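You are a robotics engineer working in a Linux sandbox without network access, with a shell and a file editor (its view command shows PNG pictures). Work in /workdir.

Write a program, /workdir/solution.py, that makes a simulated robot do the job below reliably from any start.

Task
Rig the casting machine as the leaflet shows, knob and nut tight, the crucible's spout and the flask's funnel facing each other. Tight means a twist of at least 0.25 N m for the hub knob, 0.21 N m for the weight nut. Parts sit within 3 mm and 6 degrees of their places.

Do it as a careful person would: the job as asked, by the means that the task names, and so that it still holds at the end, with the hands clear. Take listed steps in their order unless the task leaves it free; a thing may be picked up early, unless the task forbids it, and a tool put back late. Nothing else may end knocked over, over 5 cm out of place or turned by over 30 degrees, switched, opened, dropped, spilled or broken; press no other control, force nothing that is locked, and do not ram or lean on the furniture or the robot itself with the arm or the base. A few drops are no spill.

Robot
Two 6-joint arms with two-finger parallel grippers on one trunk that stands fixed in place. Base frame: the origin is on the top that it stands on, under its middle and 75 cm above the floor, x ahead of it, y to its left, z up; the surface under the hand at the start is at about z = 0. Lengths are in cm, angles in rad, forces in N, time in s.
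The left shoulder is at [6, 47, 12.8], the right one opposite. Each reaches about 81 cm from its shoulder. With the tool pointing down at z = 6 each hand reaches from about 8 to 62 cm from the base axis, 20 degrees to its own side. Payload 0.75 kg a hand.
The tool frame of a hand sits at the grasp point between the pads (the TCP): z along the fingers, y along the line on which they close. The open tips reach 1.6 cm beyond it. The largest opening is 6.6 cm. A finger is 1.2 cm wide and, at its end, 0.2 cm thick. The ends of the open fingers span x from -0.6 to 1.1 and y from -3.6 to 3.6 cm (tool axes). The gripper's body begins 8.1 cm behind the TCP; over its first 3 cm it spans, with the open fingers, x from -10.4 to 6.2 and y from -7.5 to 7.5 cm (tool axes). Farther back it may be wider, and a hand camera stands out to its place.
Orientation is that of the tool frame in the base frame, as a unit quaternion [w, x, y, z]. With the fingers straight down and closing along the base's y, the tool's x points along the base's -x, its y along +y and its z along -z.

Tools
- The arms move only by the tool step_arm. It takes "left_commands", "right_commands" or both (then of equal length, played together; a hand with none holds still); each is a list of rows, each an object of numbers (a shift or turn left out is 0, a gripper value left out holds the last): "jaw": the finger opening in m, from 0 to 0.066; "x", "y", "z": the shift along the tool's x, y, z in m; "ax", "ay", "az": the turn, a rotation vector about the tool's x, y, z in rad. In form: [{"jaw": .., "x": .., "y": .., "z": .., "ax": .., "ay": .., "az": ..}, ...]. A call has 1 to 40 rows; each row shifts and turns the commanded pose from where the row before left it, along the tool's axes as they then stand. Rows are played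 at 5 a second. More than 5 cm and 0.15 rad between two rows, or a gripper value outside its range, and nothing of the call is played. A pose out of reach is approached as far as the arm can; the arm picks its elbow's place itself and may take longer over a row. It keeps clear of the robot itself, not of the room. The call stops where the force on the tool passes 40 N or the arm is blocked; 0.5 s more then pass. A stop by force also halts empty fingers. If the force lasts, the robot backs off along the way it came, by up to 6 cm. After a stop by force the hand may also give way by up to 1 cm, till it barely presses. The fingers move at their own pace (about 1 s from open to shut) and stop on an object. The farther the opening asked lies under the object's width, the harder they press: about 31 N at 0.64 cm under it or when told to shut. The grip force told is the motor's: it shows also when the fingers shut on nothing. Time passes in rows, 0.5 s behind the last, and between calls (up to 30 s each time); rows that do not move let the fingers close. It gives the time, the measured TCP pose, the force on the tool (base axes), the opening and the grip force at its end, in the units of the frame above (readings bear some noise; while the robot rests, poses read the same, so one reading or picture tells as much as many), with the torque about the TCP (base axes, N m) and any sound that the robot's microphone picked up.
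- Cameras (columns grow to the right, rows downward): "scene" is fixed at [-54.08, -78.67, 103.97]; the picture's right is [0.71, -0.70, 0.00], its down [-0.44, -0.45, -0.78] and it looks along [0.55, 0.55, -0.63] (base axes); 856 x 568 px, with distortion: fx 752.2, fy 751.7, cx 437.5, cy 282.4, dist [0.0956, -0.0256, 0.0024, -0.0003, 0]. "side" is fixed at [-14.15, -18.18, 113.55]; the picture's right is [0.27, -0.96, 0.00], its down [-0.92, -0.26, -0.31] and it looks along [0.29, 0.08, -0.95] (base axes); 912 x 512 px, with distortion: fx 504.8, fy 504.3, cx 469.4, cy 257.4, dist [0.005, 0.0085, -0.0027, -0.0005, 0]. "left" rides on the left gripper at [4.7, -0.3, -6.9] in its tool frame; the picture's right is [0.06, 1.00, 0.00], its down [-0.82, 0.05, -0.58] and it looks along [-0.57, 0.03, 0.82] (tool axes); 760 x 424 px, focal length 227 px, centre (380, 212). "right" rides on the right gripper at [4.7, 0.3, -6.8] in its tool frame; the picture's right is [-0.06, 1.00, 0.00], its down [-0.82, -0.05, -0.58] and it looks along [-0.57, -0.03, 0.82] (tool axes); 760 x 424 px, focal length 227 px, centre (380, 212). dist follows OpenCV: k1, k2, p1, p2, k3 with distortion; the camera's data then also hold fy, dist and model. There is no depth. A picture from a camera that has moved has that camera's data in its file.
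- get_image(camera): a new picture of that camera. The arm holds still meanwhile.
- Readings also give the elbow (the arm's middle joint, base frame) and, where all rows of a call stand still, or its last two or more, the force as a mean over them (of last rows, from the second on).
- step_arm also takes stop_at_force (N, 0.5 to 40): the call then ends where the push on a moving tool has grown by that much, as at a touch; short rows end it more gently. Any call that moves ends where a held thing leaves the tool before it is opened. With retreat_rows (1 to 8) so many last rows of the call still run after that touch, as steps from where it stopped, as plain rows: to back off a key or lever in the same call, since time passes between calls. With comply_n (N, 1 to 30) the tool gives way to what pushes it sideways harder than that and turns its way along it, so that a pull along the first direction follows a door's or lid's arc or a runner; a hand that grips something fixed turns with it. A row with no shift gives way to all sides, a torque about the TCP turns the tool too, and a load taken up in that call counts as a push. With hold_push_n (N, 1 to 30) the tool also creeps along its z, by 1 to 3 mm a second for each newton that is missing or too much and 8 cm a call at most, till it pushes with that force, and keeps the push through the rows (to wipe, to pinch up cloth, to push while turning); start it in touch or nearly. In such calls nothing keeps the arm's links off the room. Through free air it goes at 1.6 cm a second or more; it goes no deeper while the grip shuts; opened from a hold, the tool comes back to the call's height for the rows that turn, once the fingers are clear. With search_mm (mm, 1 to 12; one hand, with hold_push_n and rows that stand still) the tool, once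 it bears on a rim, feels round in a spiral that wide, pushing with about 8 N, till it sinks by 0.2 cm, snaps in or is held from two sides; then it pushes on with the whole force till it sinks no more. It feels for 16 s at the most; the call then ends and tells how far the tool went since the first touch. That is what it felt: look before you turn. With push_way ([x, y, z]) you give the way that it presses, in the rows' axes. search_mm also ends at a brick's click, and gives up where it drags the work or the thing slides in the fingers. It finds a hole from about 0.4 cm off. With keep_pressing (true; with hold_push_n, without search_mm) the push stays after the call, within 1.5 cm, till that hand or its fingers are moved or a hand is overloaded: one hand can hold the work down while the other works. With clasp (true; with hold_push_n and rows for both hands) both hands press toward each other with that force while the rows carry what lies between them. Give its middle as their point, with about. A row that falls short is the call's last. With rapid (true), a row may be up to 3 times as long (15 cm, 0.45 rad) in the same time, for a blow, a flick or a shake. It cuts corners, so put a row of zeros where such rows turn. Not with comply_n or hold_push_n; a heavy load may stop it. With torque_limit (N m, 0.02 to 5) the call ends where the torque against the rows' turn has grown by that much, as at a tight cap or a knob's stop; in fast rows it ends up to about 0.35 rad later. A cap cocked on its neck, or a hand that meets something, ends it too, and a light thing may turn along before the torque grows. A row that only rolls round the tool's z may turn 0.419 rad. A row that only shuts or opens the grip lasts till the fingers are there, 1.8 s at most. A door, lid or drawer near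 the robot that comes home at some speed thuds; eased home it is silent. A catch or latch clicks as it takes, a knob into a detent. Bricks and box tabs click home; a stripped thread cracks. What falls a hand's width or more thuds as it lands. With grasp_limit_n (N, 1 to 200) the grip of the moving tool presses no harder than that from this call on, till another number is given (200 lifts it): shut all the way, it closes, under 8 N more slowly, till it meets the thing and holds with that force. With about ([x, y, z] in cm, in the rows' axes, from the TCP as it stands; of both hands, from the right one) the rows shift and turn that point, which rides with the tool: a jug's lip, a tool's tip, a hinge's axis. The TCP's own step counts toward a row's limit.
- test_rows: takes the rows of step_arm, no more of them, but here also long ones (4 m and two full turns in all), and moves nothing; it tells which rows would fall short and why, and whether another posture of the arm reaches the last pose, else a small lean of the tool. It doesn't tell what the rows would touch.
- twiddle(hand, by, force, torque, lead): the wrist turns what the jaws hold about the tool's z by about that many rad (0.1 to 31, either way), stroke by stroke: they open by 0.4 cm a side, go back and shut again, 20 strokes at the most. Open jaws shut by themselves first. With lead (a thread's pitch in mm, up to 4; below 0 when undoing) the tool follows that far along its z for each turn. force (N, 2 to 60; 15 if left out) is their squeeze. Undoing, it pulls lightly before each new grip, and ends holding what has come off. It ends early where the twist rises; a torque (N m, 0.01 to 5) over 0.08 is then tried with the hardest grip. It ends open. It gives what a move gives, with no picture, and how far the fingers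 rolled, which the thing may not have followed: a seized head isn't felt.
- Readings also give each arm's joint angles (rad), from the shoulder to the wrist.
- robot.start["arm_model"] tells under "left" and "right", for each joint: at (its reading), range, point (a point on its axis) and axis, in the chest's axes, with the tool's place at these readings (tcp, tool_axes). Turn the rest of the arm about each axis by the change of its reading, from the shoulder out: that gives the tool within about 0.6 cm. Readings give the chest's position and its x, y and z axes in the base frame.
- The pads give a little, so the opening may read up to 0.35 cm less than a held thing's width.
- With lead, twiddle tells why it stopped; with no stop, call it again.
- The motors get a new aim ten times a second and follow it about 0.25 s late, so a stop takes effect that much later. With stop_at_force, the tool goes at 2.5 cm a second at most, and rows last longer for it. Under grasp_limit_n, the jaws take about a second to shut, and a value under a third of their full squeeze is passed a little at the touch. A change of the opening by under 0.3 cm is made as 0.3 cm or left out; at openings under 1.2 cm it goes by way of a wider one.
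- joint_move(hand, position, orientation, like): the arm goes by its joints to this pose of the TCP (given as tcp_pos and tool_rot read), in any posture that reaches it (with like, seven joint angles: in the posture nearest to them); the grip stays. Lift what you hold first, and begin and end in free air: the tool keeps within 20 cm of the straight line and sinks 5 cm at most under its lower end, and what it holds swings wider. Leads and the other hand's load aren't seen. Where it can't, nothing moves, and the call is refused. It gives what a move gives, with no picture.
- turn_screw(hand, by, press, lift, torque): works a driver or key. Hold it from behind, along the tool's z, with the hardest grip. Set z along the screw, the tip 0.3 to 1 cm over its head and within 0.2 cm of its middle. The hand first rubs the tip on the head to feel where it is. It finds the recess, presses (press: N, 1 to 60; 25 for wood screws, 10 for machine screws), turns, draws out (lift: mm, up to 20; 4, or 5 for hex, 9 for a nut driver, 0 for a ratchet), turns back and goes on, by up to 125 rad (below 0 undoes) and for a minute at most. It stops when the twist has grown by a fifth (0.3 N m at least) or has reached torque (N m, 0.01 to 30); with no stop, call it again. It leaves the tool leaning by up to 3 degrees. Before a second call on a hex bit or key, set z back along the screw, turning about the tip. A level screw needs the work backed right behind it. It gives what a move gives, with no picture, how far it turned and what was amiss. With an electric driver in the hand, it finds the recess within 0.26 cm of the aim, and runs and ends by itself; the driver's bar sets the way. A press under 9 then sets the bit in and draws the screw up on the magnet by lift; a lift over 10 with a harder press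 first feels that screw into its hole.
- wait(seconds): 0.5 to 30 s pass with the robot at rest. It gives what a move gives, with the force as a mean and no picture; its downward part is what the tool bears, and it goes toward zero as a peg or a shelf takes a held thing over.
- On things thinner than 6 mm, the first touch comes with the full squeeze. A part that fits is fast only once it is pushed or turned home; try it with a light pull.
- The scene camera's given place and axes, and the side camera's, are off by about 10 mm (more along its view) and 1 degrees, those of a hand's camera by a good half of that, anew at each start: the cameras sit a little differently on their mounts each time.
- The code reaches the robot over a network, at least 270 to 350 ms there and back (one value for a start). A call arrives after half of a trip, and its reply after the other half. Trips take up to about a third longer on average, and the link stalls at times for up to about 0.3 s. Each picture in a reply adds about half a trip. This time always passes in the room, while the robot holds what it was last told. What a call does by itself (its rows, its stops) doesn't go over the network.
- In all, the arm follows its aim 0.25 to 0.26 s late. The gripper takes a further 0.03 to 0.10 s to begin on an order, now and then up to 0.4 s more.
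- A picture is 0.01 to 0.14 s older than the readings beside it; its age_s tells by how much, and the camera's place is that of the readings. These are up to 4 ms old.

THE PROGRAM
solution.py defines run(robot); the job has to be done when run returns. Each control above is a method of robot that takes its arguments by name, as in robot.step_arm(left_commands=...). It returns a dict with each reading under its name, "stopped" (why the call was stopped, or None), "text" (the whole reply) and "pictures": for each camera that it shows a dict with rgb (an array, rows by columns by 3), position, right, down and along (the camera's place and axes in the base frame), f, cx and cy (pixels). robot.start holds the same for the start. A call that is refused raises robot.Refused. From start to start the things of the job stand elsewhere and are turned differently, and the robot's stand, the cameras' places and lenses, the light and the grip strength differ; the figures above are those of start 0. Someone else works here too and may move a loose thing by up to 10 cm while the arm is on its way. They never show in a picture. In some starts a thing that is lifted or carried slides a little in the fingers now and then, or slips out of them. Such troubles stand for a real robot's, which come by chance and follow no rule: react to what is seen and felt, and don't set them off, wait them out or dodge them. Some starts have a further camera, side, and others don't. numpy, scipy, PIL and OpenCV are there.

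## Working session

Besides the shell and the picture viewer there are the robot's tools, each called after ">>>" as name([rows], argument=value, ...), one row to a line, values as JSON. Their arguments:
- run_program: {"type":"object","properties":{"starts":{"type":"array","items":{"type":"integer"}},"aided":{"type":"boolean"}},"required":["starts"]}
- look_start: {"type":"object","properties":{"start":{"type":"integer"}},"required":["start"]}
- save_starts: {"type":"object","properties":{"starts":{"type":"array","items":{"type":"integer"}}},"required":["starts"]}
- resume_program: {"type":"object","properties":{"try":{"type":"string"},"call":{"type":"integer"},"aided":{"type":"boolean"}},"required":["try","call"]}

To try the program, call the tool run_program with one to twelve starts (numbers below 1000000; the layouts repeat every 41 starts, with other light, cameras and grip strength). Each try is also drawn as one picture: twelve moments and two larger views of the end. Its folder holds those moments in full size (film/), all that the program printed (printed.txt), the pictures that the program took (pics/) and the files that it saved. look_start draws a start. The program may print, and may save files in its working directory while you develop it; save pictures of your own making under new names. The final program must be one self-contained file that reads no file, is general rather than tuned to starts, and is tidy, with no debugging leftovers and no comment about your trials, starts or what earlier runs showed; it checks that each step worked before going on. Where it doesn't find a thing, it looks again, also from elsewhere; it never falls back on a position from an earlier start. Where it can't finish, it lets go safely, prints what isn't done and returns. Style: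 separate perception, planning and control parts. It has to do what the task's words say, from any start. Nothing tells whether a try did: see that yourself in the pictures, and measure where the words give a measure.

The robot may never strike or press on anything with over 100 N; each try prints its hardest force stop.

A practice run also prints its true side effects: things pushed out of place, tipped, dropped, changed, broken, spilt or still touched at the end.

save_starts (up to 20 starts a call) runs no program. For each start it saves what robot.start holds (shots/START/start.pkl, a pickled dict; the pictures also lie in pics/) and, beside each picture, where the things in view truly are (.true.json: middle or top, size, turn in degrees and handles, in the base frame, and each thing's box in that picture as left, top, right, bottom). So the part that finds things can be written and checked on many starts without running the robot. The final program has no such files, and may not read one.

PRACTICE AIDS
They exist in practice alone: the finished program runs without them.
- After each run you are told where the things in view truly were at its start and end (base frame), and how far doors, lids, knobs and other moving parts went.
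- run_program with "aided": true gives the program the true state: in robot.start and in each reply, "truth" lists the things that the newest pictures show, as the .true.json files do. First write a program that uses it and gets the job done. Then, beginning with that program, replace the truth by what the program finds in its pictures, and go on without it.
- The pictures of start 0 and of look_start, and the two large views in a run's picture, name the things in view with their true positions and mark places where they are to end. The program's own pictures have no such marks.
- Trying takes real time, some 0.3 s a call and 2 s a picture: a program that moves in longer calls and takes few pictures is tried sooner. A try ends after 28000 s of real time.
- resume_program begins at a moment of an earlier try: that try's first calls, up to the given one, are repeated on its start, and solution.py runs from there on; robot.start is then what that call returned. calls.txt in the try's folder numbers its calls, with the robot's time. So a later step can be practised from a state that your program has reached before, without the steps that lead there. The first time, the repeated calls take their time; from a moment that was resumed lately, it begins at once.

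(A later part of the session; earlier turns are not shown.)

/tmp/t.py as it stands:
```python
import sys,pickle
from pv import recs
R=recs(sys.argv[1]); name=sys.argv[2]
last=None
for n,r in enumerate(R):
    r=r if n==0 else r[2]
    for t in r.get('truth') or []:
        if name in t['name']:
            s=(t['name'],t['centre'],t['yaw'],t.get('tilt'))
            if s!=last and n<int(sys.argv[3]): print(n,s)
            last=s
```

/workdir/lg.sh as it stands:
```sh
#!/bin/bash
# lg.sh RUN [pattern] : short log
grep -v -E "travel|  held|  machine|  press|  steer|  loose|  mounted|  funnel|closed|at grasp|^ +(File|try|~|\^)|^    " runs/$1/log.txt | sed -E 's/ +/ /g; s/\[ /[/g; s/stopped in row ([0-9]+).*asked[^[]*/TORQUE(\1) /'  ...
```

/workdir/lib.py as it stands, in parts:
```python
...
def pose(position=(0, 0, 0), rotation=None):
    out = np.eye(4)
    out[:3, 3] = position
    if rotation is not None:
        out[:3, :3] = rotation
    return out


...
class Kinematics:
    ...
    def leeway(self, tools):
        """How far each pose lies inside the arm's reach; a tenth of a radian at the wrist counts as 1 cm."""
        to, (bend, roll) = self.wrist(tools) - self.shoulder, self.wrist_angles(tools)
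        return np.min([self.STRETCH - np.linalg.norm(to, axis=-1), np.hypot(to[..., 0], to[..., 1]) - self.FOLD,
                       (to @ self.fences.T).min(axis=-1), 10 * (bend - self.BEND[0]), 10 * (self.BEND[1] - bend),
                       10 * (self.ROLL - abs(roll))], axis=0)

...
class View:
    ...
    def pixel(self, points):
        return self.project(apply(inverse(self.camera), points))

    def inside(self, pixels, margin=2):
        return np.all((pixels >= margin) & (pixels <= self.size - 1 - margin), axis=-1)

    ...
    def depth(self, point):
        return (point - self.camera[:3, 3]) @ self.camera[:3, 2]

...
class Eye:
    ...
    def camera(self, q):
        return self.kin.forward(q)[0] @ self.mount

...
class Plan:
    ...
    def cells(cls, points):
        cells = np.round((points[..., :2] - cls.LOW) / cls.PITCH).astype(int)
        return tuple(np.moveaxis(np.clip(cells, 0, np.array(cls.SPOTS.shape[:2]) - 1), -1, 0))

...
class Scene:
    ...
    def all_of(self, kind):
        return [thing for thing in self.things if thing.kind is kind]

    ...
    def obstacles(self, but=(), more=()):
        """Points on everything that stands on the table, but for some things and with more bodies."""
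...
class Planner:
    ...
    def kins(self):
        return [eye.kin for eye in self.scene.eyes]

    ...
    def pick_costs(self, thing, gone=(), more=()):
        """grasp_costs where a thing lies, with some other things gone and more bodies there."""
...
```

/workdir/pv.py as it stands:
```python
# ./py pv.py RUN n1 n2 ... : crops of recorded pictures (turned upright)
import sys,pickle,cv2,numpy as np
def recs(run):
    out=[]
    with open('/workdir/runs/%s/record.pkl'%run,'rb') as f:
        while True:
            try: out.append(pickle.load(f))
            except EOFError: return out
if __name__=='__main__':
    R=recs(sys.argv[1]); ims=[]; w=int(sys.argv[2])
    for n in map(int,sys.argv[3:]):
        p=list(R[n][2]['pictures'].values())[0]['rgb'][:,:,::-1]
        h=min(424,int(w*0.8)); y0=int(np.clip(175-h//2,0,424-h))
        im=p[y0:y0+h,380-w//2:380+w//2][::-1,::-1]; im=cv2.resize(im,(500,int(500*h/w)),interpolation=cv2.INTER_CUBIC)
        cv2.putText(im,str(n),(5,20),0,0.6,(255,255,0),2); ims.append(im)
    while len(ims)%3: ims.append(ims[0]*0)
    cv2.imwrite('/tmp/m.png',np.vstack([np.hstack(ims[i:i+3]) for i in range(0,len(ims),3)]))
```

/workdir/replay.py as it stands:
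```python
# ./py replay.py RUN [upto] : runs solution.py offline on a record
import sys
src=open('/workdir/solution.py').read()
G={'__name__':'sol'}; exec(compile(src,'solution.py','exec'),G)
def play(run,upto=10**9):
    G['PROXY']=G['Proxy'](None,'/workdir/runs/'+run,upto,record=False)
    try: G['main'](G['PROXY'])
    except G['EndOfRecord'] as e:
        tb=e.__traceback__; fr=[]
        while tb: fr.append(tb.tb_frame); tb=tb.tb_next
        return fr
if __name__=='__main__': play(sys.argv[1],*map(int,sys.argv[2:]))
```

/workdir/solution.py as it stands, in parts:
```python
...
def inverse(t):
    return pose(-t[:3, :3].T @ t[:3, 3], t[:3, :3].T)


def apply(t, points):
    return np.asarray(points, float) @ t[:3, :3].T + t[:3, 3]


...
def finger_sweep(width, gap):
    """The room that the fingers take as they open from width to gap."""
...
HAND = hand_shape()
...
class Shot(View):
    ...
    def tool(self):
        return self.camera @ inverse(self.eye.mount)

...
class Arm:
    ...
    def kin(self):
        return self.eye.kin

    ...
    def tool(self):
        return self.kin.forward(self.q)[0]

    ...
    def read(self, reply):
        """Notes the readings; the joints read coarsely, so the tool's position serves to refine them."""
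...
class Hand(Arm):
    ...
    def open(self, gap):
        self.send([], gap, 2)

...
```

```bash
cd /workdir && grep -n "=====" runs/030_start9/log.txt | cut -c1-170 | tail -5; awk '/===== crucible/{p=1} p' runs/030_start9/log.txt | grep -v -E "steer|press" | sed -E 's/ +/ /g; s/array//g' | cut -c1-220 | head -50; ./py /tmp/t.py 030_start9 crucible 900 | grep -v carriage | awk '{k=$3 $4 $5 $6 $7; if(k!=l) print; l=k}' | head -12
```

```text
588:[647] ===== carriage : carriage cost 4.4 (1, 0, 12) 0.0 None [ 43.52 -26.73  -0.11] tilt 0.00
654:[709] ===== cradle : cradle cost 0.0 (1, 0, 0) 3.141592653589793 None [ 44.92 -38.41  -0.06] tilt 0.00
720:[769] ===== flask : flask cost 0.1 (1, 0, 0) 0.0 None [ 26.98 -26.72   2.57] tilt 0.01
770:[814] ===== crucible : crucible cost 0.0 (1, 0, 14) 0.0 None [ 14.1  -20.93  -0.11] tilt 0.00
828:[866] ===== stop rod : stop rod cost 2.9 (0, 3, 18) 2.0943951023931953 None [46.15 26.92  1.03] tilt 0.00
[814] ===== crucible : crucible cost 0.0 (1, 0, 14) 0.0 None [ 14.1 -20.93 -0.11] tilt 0.00
[814] travel 11 risk 0.00 [ 14.46 -21.1 11.49]
[816] loose crucible sup 0.72 cov 0.91 n 328 [ 0.1 -0.6 0.6 -0.3 -0.6 -1.8]
[818] loose crucible sup 0.69 cov 0.90 n 399 [ 0.3 0. -0.3 -0. -0.3 -1. ]
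[819] at grasp [-0. -0.5 -0.3 -0.1 -0.1 0.1] gap 6.10/0 F [-0.1 0.2 0.4] Tz 0.01 j5 1.80
[820] closed gap 4.68/14 F [0. 0.4 1.6] Tz 0.00 j5 1.81
[822] held sup 0.61 n 393 [ 0.5 0. -0.3 -0.1 -0. -0.2] moved 0.61 n 394 [ 0.5 0.1 -0.4 -0.1 0. -0.6]
[822] travel 30 risk 0.00 [ 37.82 -10.44 16.16]
[824] held sup 0.62 n 394 [ 0.1 0. -0. -0. 0. 0.1] moved 0.62 n 394 [ 0. 0. -0. -0. -0. 0.3]
[824] machine 0.82 [(120, 0.73), (37, 0.88)] [ 0.2 -0.1 0.4 -0.1 -0.1 0. ] [ 0. 0. -0. -0. 0. 0.]
[826] held sup 0.64 n 394 [ 0. 0. -0. -0. 0. 0.] moved 0.63 n 394 [-0. -0. -0. 0. -0.1 0.1]
[826] machine 0.82 [(116, 0.71), (31, 0.77)] [ 0.3 0.3 0.1 0. -0. -0. ] [-0. 0. -0. 0. -0. 0.]
[826] hover [ 1.3 -0.4 -5.6 0. -0.1 0.1] gap 4.68/14 F [ 0.1 -0.3 -0.1] Tz 0.05 j5 -1.25
[828] held sup 0.63 n 394 [ 0. -0. 0. 0. 0. -0.1] moved 0.64 n 394 [-0.1 -0. 0.1 0. -0.2 -3.6]
[828] machine 0.80 [(122, 0.71), (29, 0.7)] [-0.4 -0.2 0.2 0. 0.1 -0. ] [ 0. -0. -0. 0. 0. 0.]
[828] hover [-1.4 0.9 -0.8 0.1 0.1 -0.3] gap 4.68/14 F [0.9 0.5 0.3] Tz 0.00 j5 -1.26
[858] held sup 0.63 n 394 [ 0. 0. -0.1 -0. 0.1 -0.2] moved 0.64 n 394 [-0.1 -0. 0. 0. -0.2 -2.1]
[858] machine 0.75 [(127, 0.69), (33, 0.75)] [-0.2 0.1 0.1 0. 0. 0. ] [ 0. -0. -0. 0. 0. 0.]
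[858] entered [-0.2 1.2 -4.8 -0.9 0.6 0.6] gap 4.68/14 F [-1. -0.8 -0.2] Tz -0.02 j5 -1.26
[862] held sup 0.40 n 378 [-0.5 0.1 -1.3 -0.2 -1.1 0.3] moved 0.64 n 380 [ 1.2 0.4 -3.4 -0.7 0.8 -0.9]
[862] machine 0.78 [(121, 0.71), (40, 0.5)] [ 0.3 0. -0.3 0. -0. 0. ] [ 0. -0. -0. 0. 0. -0.]
[862] lowered [ 0.3 0.2 -0.1 -0.9 0.2 0.7] gap 4.49/12 F [-0.2 -1.4 7.2] Tz 0.02 j5 -1.25
[866] machine 0.79 [(230, 0.75), (100, 0.81)] [ 0. 0.2 -0.6 -0.1 -0.1 0. ] [-0. 0. 0. 0. -0. 0.]
[866] mounted crucible cov 0.98 [('0.72', 393, ([ 0.1, 0.5, 0.3, 0.6, 0.4, -1.1])), ('0.73', 393, ([0.1, 0.4, 0.3, 0.6, 0.4, 1.6])), ('0.74', 393, ([ 0.1, 0.4, 0.3, 0.6, 0.4, -4.6]))]
[866] placed crucible [ 0.1 0.5 0.3 0.6 0.4 -1.1] ('truth', [37.5, -9.9, 10.1], 94.0, 0)
[866] ===== stop rod : stop rod cost 2.9 (0, 3, 18) 2.0943951023931953 None [46.15 26.92 1.03] tilt 0.00
[866] travel 22 risk 0.00 [ 28. -45. 30.]
[867] travel 22 risk 0.00 [46.73 30.58 18.06]
[869] loose stop rod sup 0.78 cov 1.00 n 120 [ 0.2 -1.4 -0.9 0. 0. 0. ]
[871] loose stop rod sup 0.78 cov 1.00 n 157 [-0.1 -0.1 0.2 -0. 0. 0. ]
[872] at grasp [ 0.1 1. 0.1 -0.1 -0.1 0.3] gap 2.59/0 F [ 0.4 -0. 1. ] Tz -0.01 j5 -1.56
[873] closed gap 1.27/22 F [-0.3 0.3 2.4] Tz -0.03 j5 -1.56
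[875] held sup 0.85 n 157 [ 1. 0.6 -1.3 -0.4 0.2 0. ] moved 0.86 n 165 [ 0.9 0.6 -2. -0.4 -0.2 0. ]
[875] travel 27 risk 0.00 [34.33 -8.73 16.53]
[877] held sup 0.76 n 161 [-0. -0.1 0.1 0. -0. -0. ] moved 0.76 n 160 [-0. -0.1 0.2 0.1 -0. -0.1]
[877] machine 0.72 [(107, 0.56), (58, 0.74)] [-0.8 0.2 1. 0.1 0.3 0. ] [0. 0. 0. 0. 0. 0.]
[879] held sup 0.81 n 160 [ 0.1 0.2 -0. -0.1 0.1 0.1] moved 0.81 n 161 [ 0.1 0.2 -0. -0.1 0.1 0.1]
[879] machine 0.74 [(110, 0.69), (61, 0.77)] [ 0. 0.1 0.1 -0. 0. 0. ] [ 0. -0. 0. -0.1 0. 0. ]
[879] hover [-0.2 -1.5 -5.4 -0.3 -0. 0. ] gap 1.27/22 F [-0.1 0.5 -0.1] Tz 0.02 j5 0.17
[881] held sup 0.78 n 161 [ 0. -0.1 -0. 0.1 0. -0. ] moved 0.78 n 161 [ 0. -0.1 -0.1 0.1 0. -0.1]
[881] machine 0.73 [(112, 0.65), (59, 0.69)] [-0.1 0.3 -0.2 0. 0. -0. ] [ 0. -0. -0. -0. 0. 0.]
[881] hover [-0.4 0.1 0. -0.2 0.1 -0. ] gap 1.27/22 F [-0. -0.2 0.4] Tz 0.00 j5 0.18
[904] held sup 0.76 n 152 [-0.4 0.1 0.3 -0. -0.3 0. ] moved 0.77 n 155 [-1.6 0.2 0.7 -0.1 -1.3 0.1]
[904] machine 0.70 [(119, 0.62), (61, 0.72)] [-0.1 -0.3 -0. -0. -0. 0. ] [ 0. -0. -0. -0. 0. 0.]
[904] entered [ 0.5 -0.1 -5.1 0.5 -0.2 0. ] gap 1.27/22 F [-0.6 1.5 -0.5] Tz -0.02 j5 0.18
[913] held sup 0.70 n 125 [ 0.4 0.3 -0.3 -0.2 0.3 0.1] moved 0.75 n 122 [ 2.5 0. -1.4 -0. 1.9 0. ]
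[913] machine 0.66 [(127, 0.57), (83, 0.43)] [ 0.2 0.1 -0.7 0. 0.1 -0. ] [ 0. -0. 0. -0. 0. 0.]
[913] lowered [ 2.4 -2.6 -0.8 -0.4 -0.1 0.2] gap 1.27/22 F [-0.6 0.9 5.4] Tz 0.01 j5 0.18
[917] machine 0.73 [(130, 0.59), (110, 0.53)] [ 0.2 -0.7 0.3 -0.2 -0.1 -0.2] [-0. -0. -0. -0. 0. -0.]
[917] mounted stop rod cov 1.00 [('0.82', 121, ([ 1. , -0.4, -0.5, -0.2, -0.3, -0. ])), ('0.83', 120, ([ 1.4, -1.1, -0.7, -0.5, -0.5, 0. ])), ('0.82', 121, ([ 0.9, -0.3, -0.4, -0.1, -0.2, -0. ]))]
0 ('crucible', [14.0, -21.4, 1.9], -52.0, 0)
820 ('crucible', [14.1, -21.4, 1.9], -53.0, 0)
821 ('crucible', [14.1, -21.6, 4.8], -53.0, 0)
823 ('crucible', [37.3, -9.9, 13.9], 98.0, 1)
825 ('crucible', [37.3, -9.9, 12.2], 98.0, 1)
827 ('crucible', [37.6, -10.0, 11.8], 98.0, 1)
829 ('crucible', [37.4, -10.0, 11.7], 98.0, 1)
831 ('crucible', [37.3, -10.0, 11.5], 98.0, 1)
832 ('crucible', [37.4, -9.9, 11.5], 98.0, 1)
836 ('crucible', [37.4, -9.9, 11.4], 98.0, 1)
838 ('crucible', [37.3, -10.1, 11.3], 98.0, 2)
839 ('crucible', [37.3, -10.0, 11.2], 98.0, 1)
```

```bash
cd /workdir && ./py pv.py 030_start9 500 816 818 866
```

```text
(no output)
```

View /tmp/m.png

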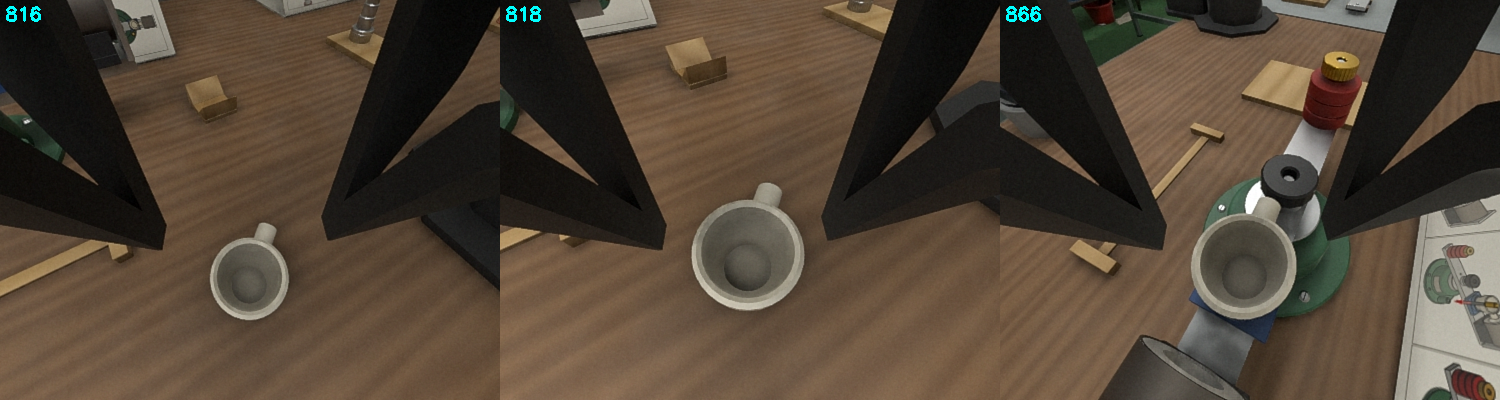

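```bash
cd /workdir && cat > /tmp/a.py <<'E'
import sys; sys.argv=['x']
from replay import *
import numpy as np
fr=play('030_start7',int(175)) 
job=[f.f_locals['job'] for f in fr if 'job' in f.f_locals][0]
import pickle
S=job.scene; P=job.planner
w=S.all_of(G['WASHER'])[0]; print(w.pose[:3,3])
pc=P.pick_costs(w); print(pc.min(axis=(1,2)), G['least'](pc))
print(np.round(np.minimum(pc[0].min(axis=1),999)).reshape(5,9))
grip=G['GRIPS'][G['WASHER']]; tools=w.pose@grip.poses
lw=P.kins[0].leeway(tools); print(lw.max(axis=1).reshape(5,9))
ob=S.obstacles([w])
d=ob.data; near=d[np.linalg.norm(d[:,:2]-w.pose[:2,3],axis=1)<8]; print(len(near), near.min(axis=0) if len(near) else '', near.max(axis=0) if len(near) else '')
import cv2
im=np.clip(S.heights*12+40*(S.heights>0),0,255).astype(np.uint8); im=cv2.applyColorMap(im,cv2.COLORMAP_JET); im[~S.top]//=2
for t in S.things: im[G['Plan'].cells(G['apply'](t.pose,t.shape.skin))]=255
cv2.imwrite('/tmp/m.png',cv2.resize(im[::-1,::-1],None,fx=3,fy=3,interpolation=0))
E
./py /tmp/a.py | tail -22; ./lg.sh 030_start7 | grep -E "=====|rescue" | head
```

```text
[155]   press 1.60 behind 0.07 [  0.8   0.2 -15.3  -0.3  -0.2   0.3] gap 3.57/33 F [-1.4 -3.4  4.9] Tz 0.11 j5 2.42
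[156]   press 2.00 behind 0.46 [  0.8   0.1 -15.4  -0.1  -0.3   0.3] gap 3.57/32 F [-2.6 -4.9  8.7] Tz 0.15 j5 2.42
[157]   held sup 0.28 n 287 [ 0.   0.  -0.3 -0.1  0.7 -0. ] moved 0.80 n 288 [ 0.3 -0.1 -3.6  0.1  6.4 -0.1]
[157]   machine 0.77 [(173, 0.63)] [ 0.2  0.  -0.4 -0.   0.1 -0. ] 
[157] lowered [ 0.3  0.4 16.4  5.8 -0.1  0.5] gap 3.57/32 F [-2.6 -4.9  8.7] Tz 0.15 j5 2.42
[158]   wobble 0.08 [ 0.2 -0.  -0.4 -1.1 -1.8 -0.3] gap 3.57/33 F [-5.1 -7.2 -3.1] Tz 0.09 j5 2.48
[159]   wobble 0.16 [-0.2 -0.1 -3.6 -1.4  1.7  0.4] gap 3.57/32 F [ 0.2  0.6 -2.6] Tz 0.03 j5 2.44
[160]   held sup 0.81 n 290 [ 0.2  0.  -0.1 -0.   0.  -0. ] moved 0.82 n 290 [ 0.4  0.  -0.1 -0.1  0.  -0. ]
[160]   machine 0.71 [(184, 0.67)] [-0.  -0.  -0.2  0.  -0.1 -0.2] 
[161]   press 0.40 behind -0.18 [ 0.5  0.3 -5.8 -0.2 -0.1  0.1] gap 3.57/33 F [-1.7 -2.2 -2.6] Tz 0.08 j5 2.47
[162]   press 0.80 behind -0.01 [ 0.4  0.2 -8.1 -0.3 -0.1  0.2] gap 3.57/33 F [-1.7 -3.  -1.6] Tz 0.07 j5 2.47
[163]   press 1.20 behind 0.06 [  0.3   0.2 -11.4  -0.2  -0.2  -0. ] gap 3.57/33 F [-1.9 -3.2 -1.4] Tz 0.07 j5 2.47
[164]   press 1.50 behind 0.19 [  0.2   0.1 -13.1  -0.2  -0.2   0. ] gap 3.57/34 F [-1.7 -3.6  3.2] Tz 0.08 j5 2.47
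[165]   held sup 0.81 n 290 [ 0.2 -0.  -0.3  0.   0.5 -0. ] moved 0.81 n 292 [ 0.2 -0.  -0.3  0.   0.5 -0. ]
[165]   machine 0.70 [(186, 0.58)] [-0.1 -0.3  0.2 -0.1  0.1  0.1] 
[165] lowered [ 0.3  0.5 -0.2 -0.1 -0.3 -0.1] gap 3.57/34 F [-1.7 -3.6  3.2] Tz 0.08 j5 2.47
[169]   machine 0.73 [(279, 0.6)] [ 0.2  0.7  0.1  0.1 -0.  -0.5] 
[169]   mounted casting arm cov 0.97 [('0.45', 377, array([ 0.2, -1.1, -0.6, -0.4,  1.2,  0.3])), ('0.44', 377, array([ 0.2, -1.1, -0.6, -0.4,  1.2,  0.3])), ('0.55', 375, array([ 0.3, -0.7, -0.9,  1.3,  0.8,  0.4]))]
[169] placed casting arm [ 0.3 -0.7 -0.9  1.3  0.8  0.4] ('truth', [37.6, -5.5, 10.0], -89.0, 4)
[169] travel 51 risk 0.00 [ 22. -36.  13.]
[172] travel 54 risk 0.00 [ 19.04 -32.14  13.  ]
[175] travel 27 risk 0.00 [ 24.36 -40.95  13.  ]
[77] rescue carriage 13.2 6.0 carriage
[77] ===== casting arm : carriage cost 6.0 (1, 0, 6) None [47.5 -33.5 0. ] [42.92 -15.43 -0.07] tilt 0.01
[95] ===== casting arm : casting arm cost 6.5 (0, 2, 0) None [21.72 -11.4 0. ] [14.63 14.77 0.05] tilt 0.00
[113] ===== casting arm : casting arm cost 1.2 (1, 0, 0) 0.0 None [21.69 -11.51 0.02] tilt 0.00
[183] ===== washer : washer cost 5.7 (0, 6, 15) 0.7853981633974483 None [15.26 -7.16 11.99] tilt 1.57
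[234] ===== washer : washer cost 1006.0 (1, 4, 13) 3.4033920413889427 None [52.67 12.49 1.98] tilt 1.74
[235] ===== washer : washer cost 1006.0 (1, 4, 13) 3.4033920413889427 None [52.67 12.49 1.98] tilt 1.74
[236] ===== washer : washer cost 1006.0 (1, 4, 13) 3.4033920413889427 None [52.67 12.49 1.98] tilt 1.74
[237] ===== washer : washer cost 1006.0 (1, 4, 13) 3.4033920413889427 None [52.67 12.49 1.98] tilt 1.74
[238] ===== washer : washer cost 1006.0 (1, 4, 13) 3.4033920413889427 None [52.67 12.49 1.98] tilt 1.74Traceback (most recent call last):
  File "/tmp/a.py", line 8, in <module>
    w=S.all_of(G['WASHER'])[0]; print(w.pose[:3,3])
      ~~~~~~~~~~~~~~~~~~~~~^^^
IndexError: list index out of range
```

View /tmp/m.png

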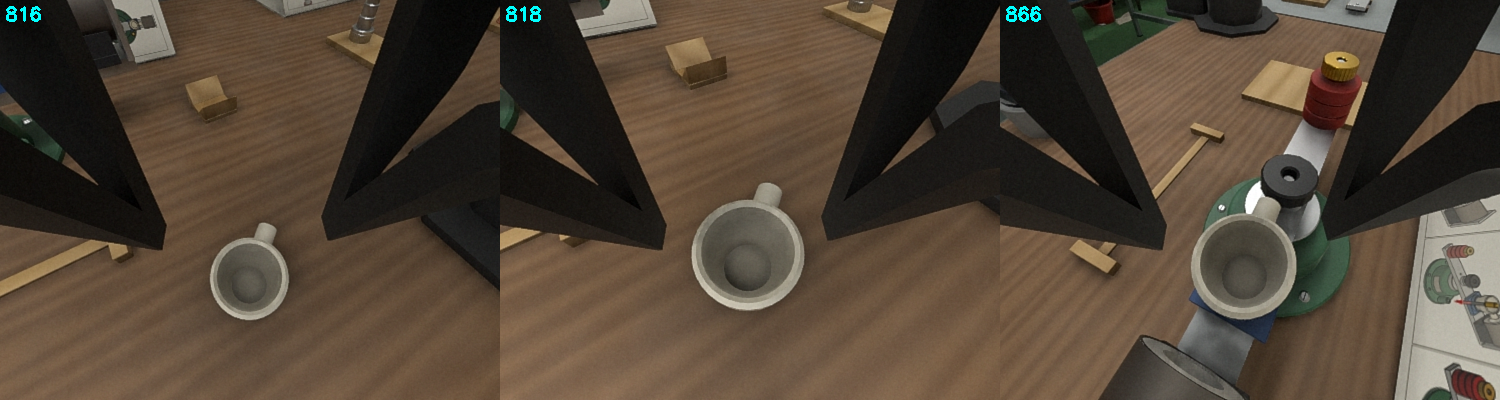

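```bash
cd /workdir && grep -E "missing|search|lost|TROUBLE" runs/030_start7/log.txt | cut -c1-200 | head -20; cat > /tmp/a.py <<'E'
import sys; sys.argv=['x']
from replay import *
import numpy as np,cv2
shots=[]
old=G['Scene'].find_clutter
def fc(self,s): shots.extend(s); old(self,s)
G['Scene'].find_clutter=fc
G['D']=lambda *a:None
fr=play('030_start7',int(36)) 
job=[f.f_locals['job'] for f in fr if 'job' in f.f_locals][0]
S=job.scene
im=np.clip(S.heights*12+40*(S.heights>0),0,255).astype(np.uint8); im=cv2.applyColorMap(im,cv2.COLORMAP_JET); im[~S.top]//=2
for t in S.things: im[G['Plan'].cells(G['apply'](t.pose,t.shape.skin))]=255
im=cv2.resize(im[::-1,::-1],None,fx=3,fy=3,interpolation=0)
p=np.array([62.3,23.5,0.4]); crops=[]
for s in shots:
    px=s.pixel(p[None])[0]
    if s.inside(px,10) and s.depth(p)>0:
        c=cv2.getRectSubPix(s.rgb,(60,60),tuple(map(float,px)))[::-1,::-1,::-1]; c=cv2.resize(c,(158,158),interpolation=cv2.INTER_CUBIC)
        cv2.putText(c,'%.0f'%np.linalg.norm(s.camera[:3,3]-p),(3,15),0,.5,(0,255,255),1); crops.append(c)
crops=(crops+[crops[0]*0]*6)[:6]
cv2.imwrite('/tmp/m.png',np.vstack([im,np.hstack(crops)]))
print(S.top[G['Plan'].cells(p)])
E
./py /tmp/a.py | tail
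```

```text
[36] missing ['washer']
[46] search washer [ 18. -36.   0.] []
[50] search washer [ 18. -12.   0.] []
[55] search washer [18. 12.  0.] []
[59] search washer [18. 36.  0.] []
[64] search washer [ 42. -36.   0.] []
[68] search washer [ 42. -12.   0.] []
[73] search washer [42. 12.  0.] []
[77] search washer [42. 36.  0.] []
[179] search washer [ 18. -36.   0.] []
[183] search washer [ 18. -12.   0.] [(array([15.26, -7.16, 11.99]), '1.57', ('truth', [62.3, 23.5, 0.4], -58.0, 0))]
[186] lost washer
[196] search washer [15.6  -6.75 12.  ] []
[200] search washer [ 18. -12.   0.] []
[205] search washer [18. 12.  0.] []
[210] search washer [ 42. -12.   0.] []
[215] search washer [ 18. -36.   0.] []
[220] search washer [42. 12.  0.] []
[225] search washer [ 42. -36.   0.] []
[230] search washer [18. 36.  0.] []
True
```

View /tmp/m.png

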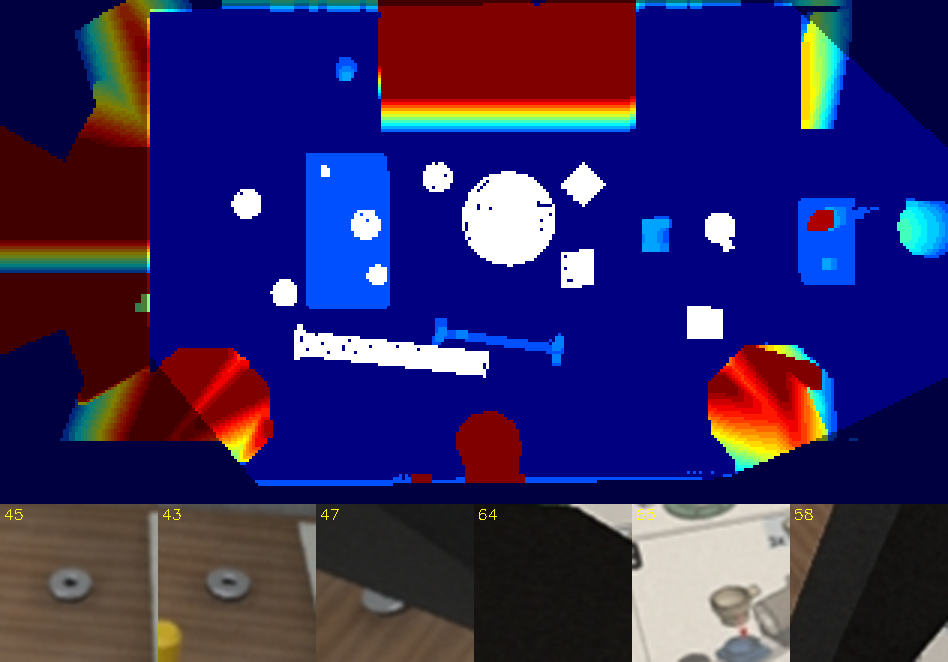

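```bash
cd /workdir && for s in 8 13; do echo "#### $s"; grep -v -E "  (steer|press|held|machine|wobble)" runs/030_start$s/log.txt | grep -B6 -A4 TROUBLE | sed -E 's/ +/ /g; s/array//g' | cut -c1-200; done
```

```text
#### 8
[621] travel 16 risk 0.00 [ 24.69 -12.41 8.84]
[623] loose carriage sup 0.80 cov 1.00 n 391 [ 0.8 -1.2 -0.5 -0.1 -0.4 -0.2]
[625] loose carriage sup 0.70 cov 1.00 n 427 [-0.1 0.2 0.6 -0.1 -0.1 -0.1]
[626] at grasp [ 0. -0.2 -0.5 -0.1 -0. -0. ] gap 5.98/0 F [0.1 0.5 0.9] Tz -0.01 j5 1.89
[627] closed gap 4.73/32 F [-0.3 0.6 3.2] Tz -0.02 j5 1.90
[629] travel 8 risk 2.19 [32.08 -5.43 13.12]
[629] TROUBLE the right arm has no free way ['gap 6.60/0 F [-0. -0.3 -1.3] Tz 0.06 j5 0.04', 'gap 4.73/34 F [-0.2 -0.3 -3.1] Tz 0.01 j5 1.83']
[631] travel 28 risk 2.08 [ 22.47 -33.13 3.95]
[631] TROUBLE the right arm has no free way ['gap 6.60/0 F [-0. -0.3 -1.3] Tz 0.06 j5 0.04', 'gap 4.73/33 F [ 0.1 0.2 -2.7] Tz -0.01 j5 1.80']
[633] travel 27 risk 1.93 [ 22.47 -33.13 3.95]
[642] ===== carriage : carriage cost 0.8 (1, 0, 0) 0.0 None [ 22.42 -33.4 -0.07] tilt 0.00
[642] travel 20 risk 0.00 [ 22.76 -33.37 9.53]
[644] loose carriage sup 0.79 cov 0.99 n 415 [ 0.4 1.3 -0.7 -0.6 -0.9 0.5]
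#### 13
[53] ===== casting arm : casting arm cost 5.0 (0, 4, 12) 0.0 None [13.87 5.33 -0.01] tilt 0.00
[53] travel 13 risk 0.00 [ 28. -45. 30.]
[54] travel 19 risk 0.00 [14.2 6.74 8.31]
[56] loose casting arm sup 0.85 cov 1.00 n 407 [-0.7 0.3 0.1 -0.1 0.1 -0. ]
[58] loose casting arm sup 0.88 cov 0.99 n 305 [ 0.4 0.1 -0.1 -0. -0. 0.1]
[59] at grasp [ 2.3 -1.3 13.2 -1.1 -0.3 0. ] gap 4.79/0 F [-1.5 13.6 27.1] Tz 0.43 j5 2.20
[59] TROUBLE the fingers do not get down to the casting arm ['gap 4.79/0 F [-1.5 13.6 27.1] Tz 0.43 j5 2.20', 'gap 6.38/0 F [-0.1 0.4 -1. ] Tz -0.03 j5 0.07']
[60] ===== casting arm : casting arm cost 5.4 (0, 3, 0) 0.0 None [13.84 5.37 -0. ] tilt 0.00
[60] travel 35 risk 0.00 [14.04 6.19 8.65]
[62] loose casting arm sup 0.82 cov 0.97 n 345 [-0.4 -7.6 0.6 -0.3 -0.1 -0.8]
[64] loose casting arm sup 0.79 cov 0.98 n 354 [-0.2 0.1 -0.4 -0.1 0. 0. ]
--
[109] travel 33 risk 0.32 [44.8 17.31 8.58]
[111] loose washer sup 0.94 cov 0.77 n 79 [-0.4 -0.3 0.3 0. 0.2 0.1]
[113] loose washer sup 0.94 cov 0.69 n 98 [-0.3 0.1 -0.4 -0.1 0. 0. ]
[114] at grasp [-0. -0.5 0.9 0.1 -0.2 0.2] gap 4.17/0 F [ 3.2 -2.2 -0.4] Tz 0.03 j5 -2.70
[115] closed gap 2.67/33 F [ 3. -2.2 -0.2] Tz -0.02 j5 -2.71
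[117] travel 50 risk 2.01 [37.03 5.54 14.71]
[117] TROUBLE the left arm has no free way ['gap 2.67/33 F [-0. 0.2 -1.5] Tz -0.03 j5 -2.69', 'gap 6.38/0 F [-0.1 0.4 -1. ] Tz -0.03 j5 0.07']
[119] travel 18 risk 1.93 [25.4 26.61 4.1 ]
[128] ===== washer : washer cost 1.4 (0, 0, 3) 5.497787143782138 None [24.85 26.37 -0.06] tilt 0.00
[128] travel 45 risk 0.00 [24.95 26.75 9.24]
[131] loose washer sup 0.94 cov 0.92 n 91 [ 0.7 0.6 -0.5 0. 0. -0. ]
--
[403] placed weight [-0.2 0.2 0. -1.9 -1.1 0. ] ('truth', [37.5, 18.0, 9.5], -138.0, 0)
[403] ===== weight : weight cost 4.4 (0, 2, 7) 4.4505895925855405 None [58.42 32.33 0.97] tilt 0.00
[403] travel 44 risk 0.03 [58.11 34.91 10.11]
[406] loose weight sup 0.79 cov 0.97 n 125 [ 0.8 -0.7 -1.6 0.1 -0.1 0.1]
[408] loose weight sup 0.67 cov 0.98 n 169 [0.2 0.2 0.3 0.1 0. 0. ]
[409] at grasp [ 2. -0.9 8.5 -0.1 -0.8 0.3] gap 5.85/0 F [-0.4 -0.3 8.4] Tz 0.05 j5 1.76
[409] TROUBLE the fingers do not get down to the weight ['gap 5.85/0 F [-0.4 -0.3 8.4] Tz 0.05 j5 1.76', 'gap 6.38/0 F [-0.1 0.4 -1. ] Tz -0.03 j5 0.07']
[410] ===== weight : weight cost 6.6 (0, 2, 8) 4.1887902047863905 None [58.53 32.28 0.85] tilt 0.01
[410] travel 8 risk 0.00 [57.55 34.67 9.99]
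[412] loose weight sup 0.78 cov 0.98 n 127 [-0.6 -0.3 -0.5 0. -0.1 -0. ]
[414] loose weight sup 0.72 cov 0.98 n 167 [ 0.5 0.4 0.5 -0. 0.1 0.1]
```

```bash
cd /workdir && cat > near.py <<'E'
# ./py near.py RUN n : what the hand is near to after call n (known things, by solid)
import sys; run,n=sys.argv[1],int(sys.argv[2]); sys.argv=['x']
exec(open('/workdir/replay.py').read().replace("'/workdir/solution.py'","'/workdir/runs/%s/solution.py'"%run).split("if __name__")[0])
import numpy as np
globals().update({k:v for k,v in G.items() if k not in ('run',) and not k.startswith('__')})
G['D']=lambda *a:None
fr=play(run,n)
job=[f.f_locals['job'] for f in fr if 'job' in f.f_locals][0]; S=job.scene; P=job.planner
def near(hand,tool):
    for name,shape in (('hand',HAND),('fingers',finger_sweep(hand.gap,hand.gap+.01))):
        for i,(m,r,faces,_) in enumerate(shape.solids):
            out=[]
            for nm,pts in [(t.kind.name,apply(t.pose,t.shape.skin)) for t in S.things]+[('clutter',S.obstacles(S.things).data)]:
                loc=apply(inverse(tool),pts); d=(loc@faces[:,:3].T+faces[:,3]).max(axis=1); k=d.argmin()
                if d[k]<3: out.append('%s %.1f at %s'%(nm,d[k],loc[k].round(1)))
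            if out: print(name,i,out)
for hand in job.hands:
    if not hand.parked: print(hand.side,hand.tool[:3,3],hand.tool[:3,2],hand.tool[:3,0],'leeway',hand.kin.leeway(hand.tool)); near(hand,hand.tool)
E
./py near.py 030_start13 59; ./py near.py 030_start13 409; ./py near.py 030_start13 117;  ./py near.py 030_start8 629; ./py pv.py 030_start13 760 58 408 117
```

```text
Trouble: the fingers do not get down to the casting arm
left [13.63  3.22  3.02] [-0.1  -0.48 -0.87] [-0.19 -0.85  0.49] leeway 1.2228372865258734
hand 0 ['clutter 2.5 at [ 5.3  9.9 -5.7]']
hand 2 ['casting arm -0.1 at [-10.4   0.3 -10.1]']
fingers 0 ['casting arm 0.8 at [-0.6 -1.5  2. ]']
fingers 1 ['casting arm 2.3 at [-5.1 -0.3 -0.7]', 'clutter 2.8 at [-6.1 -7.7 -1.6]']
fingers 2 ['casting arm 0.5 at [-0.4  2.1  2.1]']
fingers 3 ['casting arm 2.1 at [-5.3  1.7 -0.9]', 'clutter 2.9 at [ 5.6  7.8 -0.9]']
Trouble: the fingers do not get down to the casting arm
Trouble: the left arm has no free way
Trouble: the fingers do not get down to the weight
left [58.65 32.83  3.59] [ 0.05 -0.26 -0.97] [ 0.1  -0.96  0.26] leeway 6.121242739081232
hand 0 ['stop rod 1.0 at [-4.   0.6 -8.4]']
hand 1 ['clutter 1.8 at [ 8.1  2.8 -5. ]']
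hand 2 ['stop rod 1.2 at [-5.1  0.3 -8.8]']
hand 3 ['stop rod 2.2 at [-5.1  0.3 -8.8]']
fingers 0 ['weight 0.9 at [ 0.1 -2.1  1.6]', 'clutter 2.4 at [-2.2 -0.5  2.1]']
fingers 1 ['stop rod 2.7 at [-4.6 -0.2 -8.5]']
fingers 2 ['weight 0.4 at [0.  2.5 2. ]', 'stop rod 2.5 at [-5.2  0.6 -5. ]', 'weight nut 1.2 at [-1.1  5.   0.5]', 'clutter 0.8 at [-0.7  3.2  2.4]']
fingers 3 ['stop rod 1.7 at [-5.   1.2 -7. ]']
Trouble: the fingers do not get down to the casting arm
Trouble: the left arm has no free way
left [41.08 17.64  4.95] [-0.47  0.06 -0.88] [ 0.87 -0.12 -0.47] leeway 2.41373514965344
hand 1 ['clutter 2.0 at [  8.5  -3.1 -12. ]']
hand 3 ['clutter 2.3 at [  5.6  -5.6 -26.3]']
fingers 0 ['casting arm 1.3 at [-2.3 -0.2 -0.6]', 'washer -0.1 at [ 0.3 -1.5  1.4]']
fingers 1 ['casting arm 1.4 at [-3.1 -2.  -1.6]']
fingers 2 ['casting arm 0.9 at [-1.9  3.3 -0.7]', 'washer -0.1 at [0.4 1.5 1.3]']
fingers 3 ['casting arm 1.2 at [-4.4  0.9 -1.8]']
Trouble: the right arm has no free way
right [ 27.21 -13.53   4.69] [ 0.45 -0.15 -0.88] [-0.84  0.26 -0.48] leeway 3.223377086518066
fingers 0 ['casting arm 2.7 at [-3.9 -1.1 -0.9]', 'carriage -0.0 at [ 0.3 -2.4  1.5]']
fingers 1 ['casting arm 1.2 at [-4.5 -1.2 -1.9]', 'carriage 2.4 at [ 1.5 -1.1 -0.6]']
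fingers 2 ['casting arm 1.5 at [-2.8  5.5 -1.3]', 'carriage -0.0 at [0.9 2.4 1.1]']
fingers 3 ['casting arm 1.5 at [-2.6  6.3 -1.5]', 'carriage 2.3 at [ 1.7  0.1 -0.7]']
```

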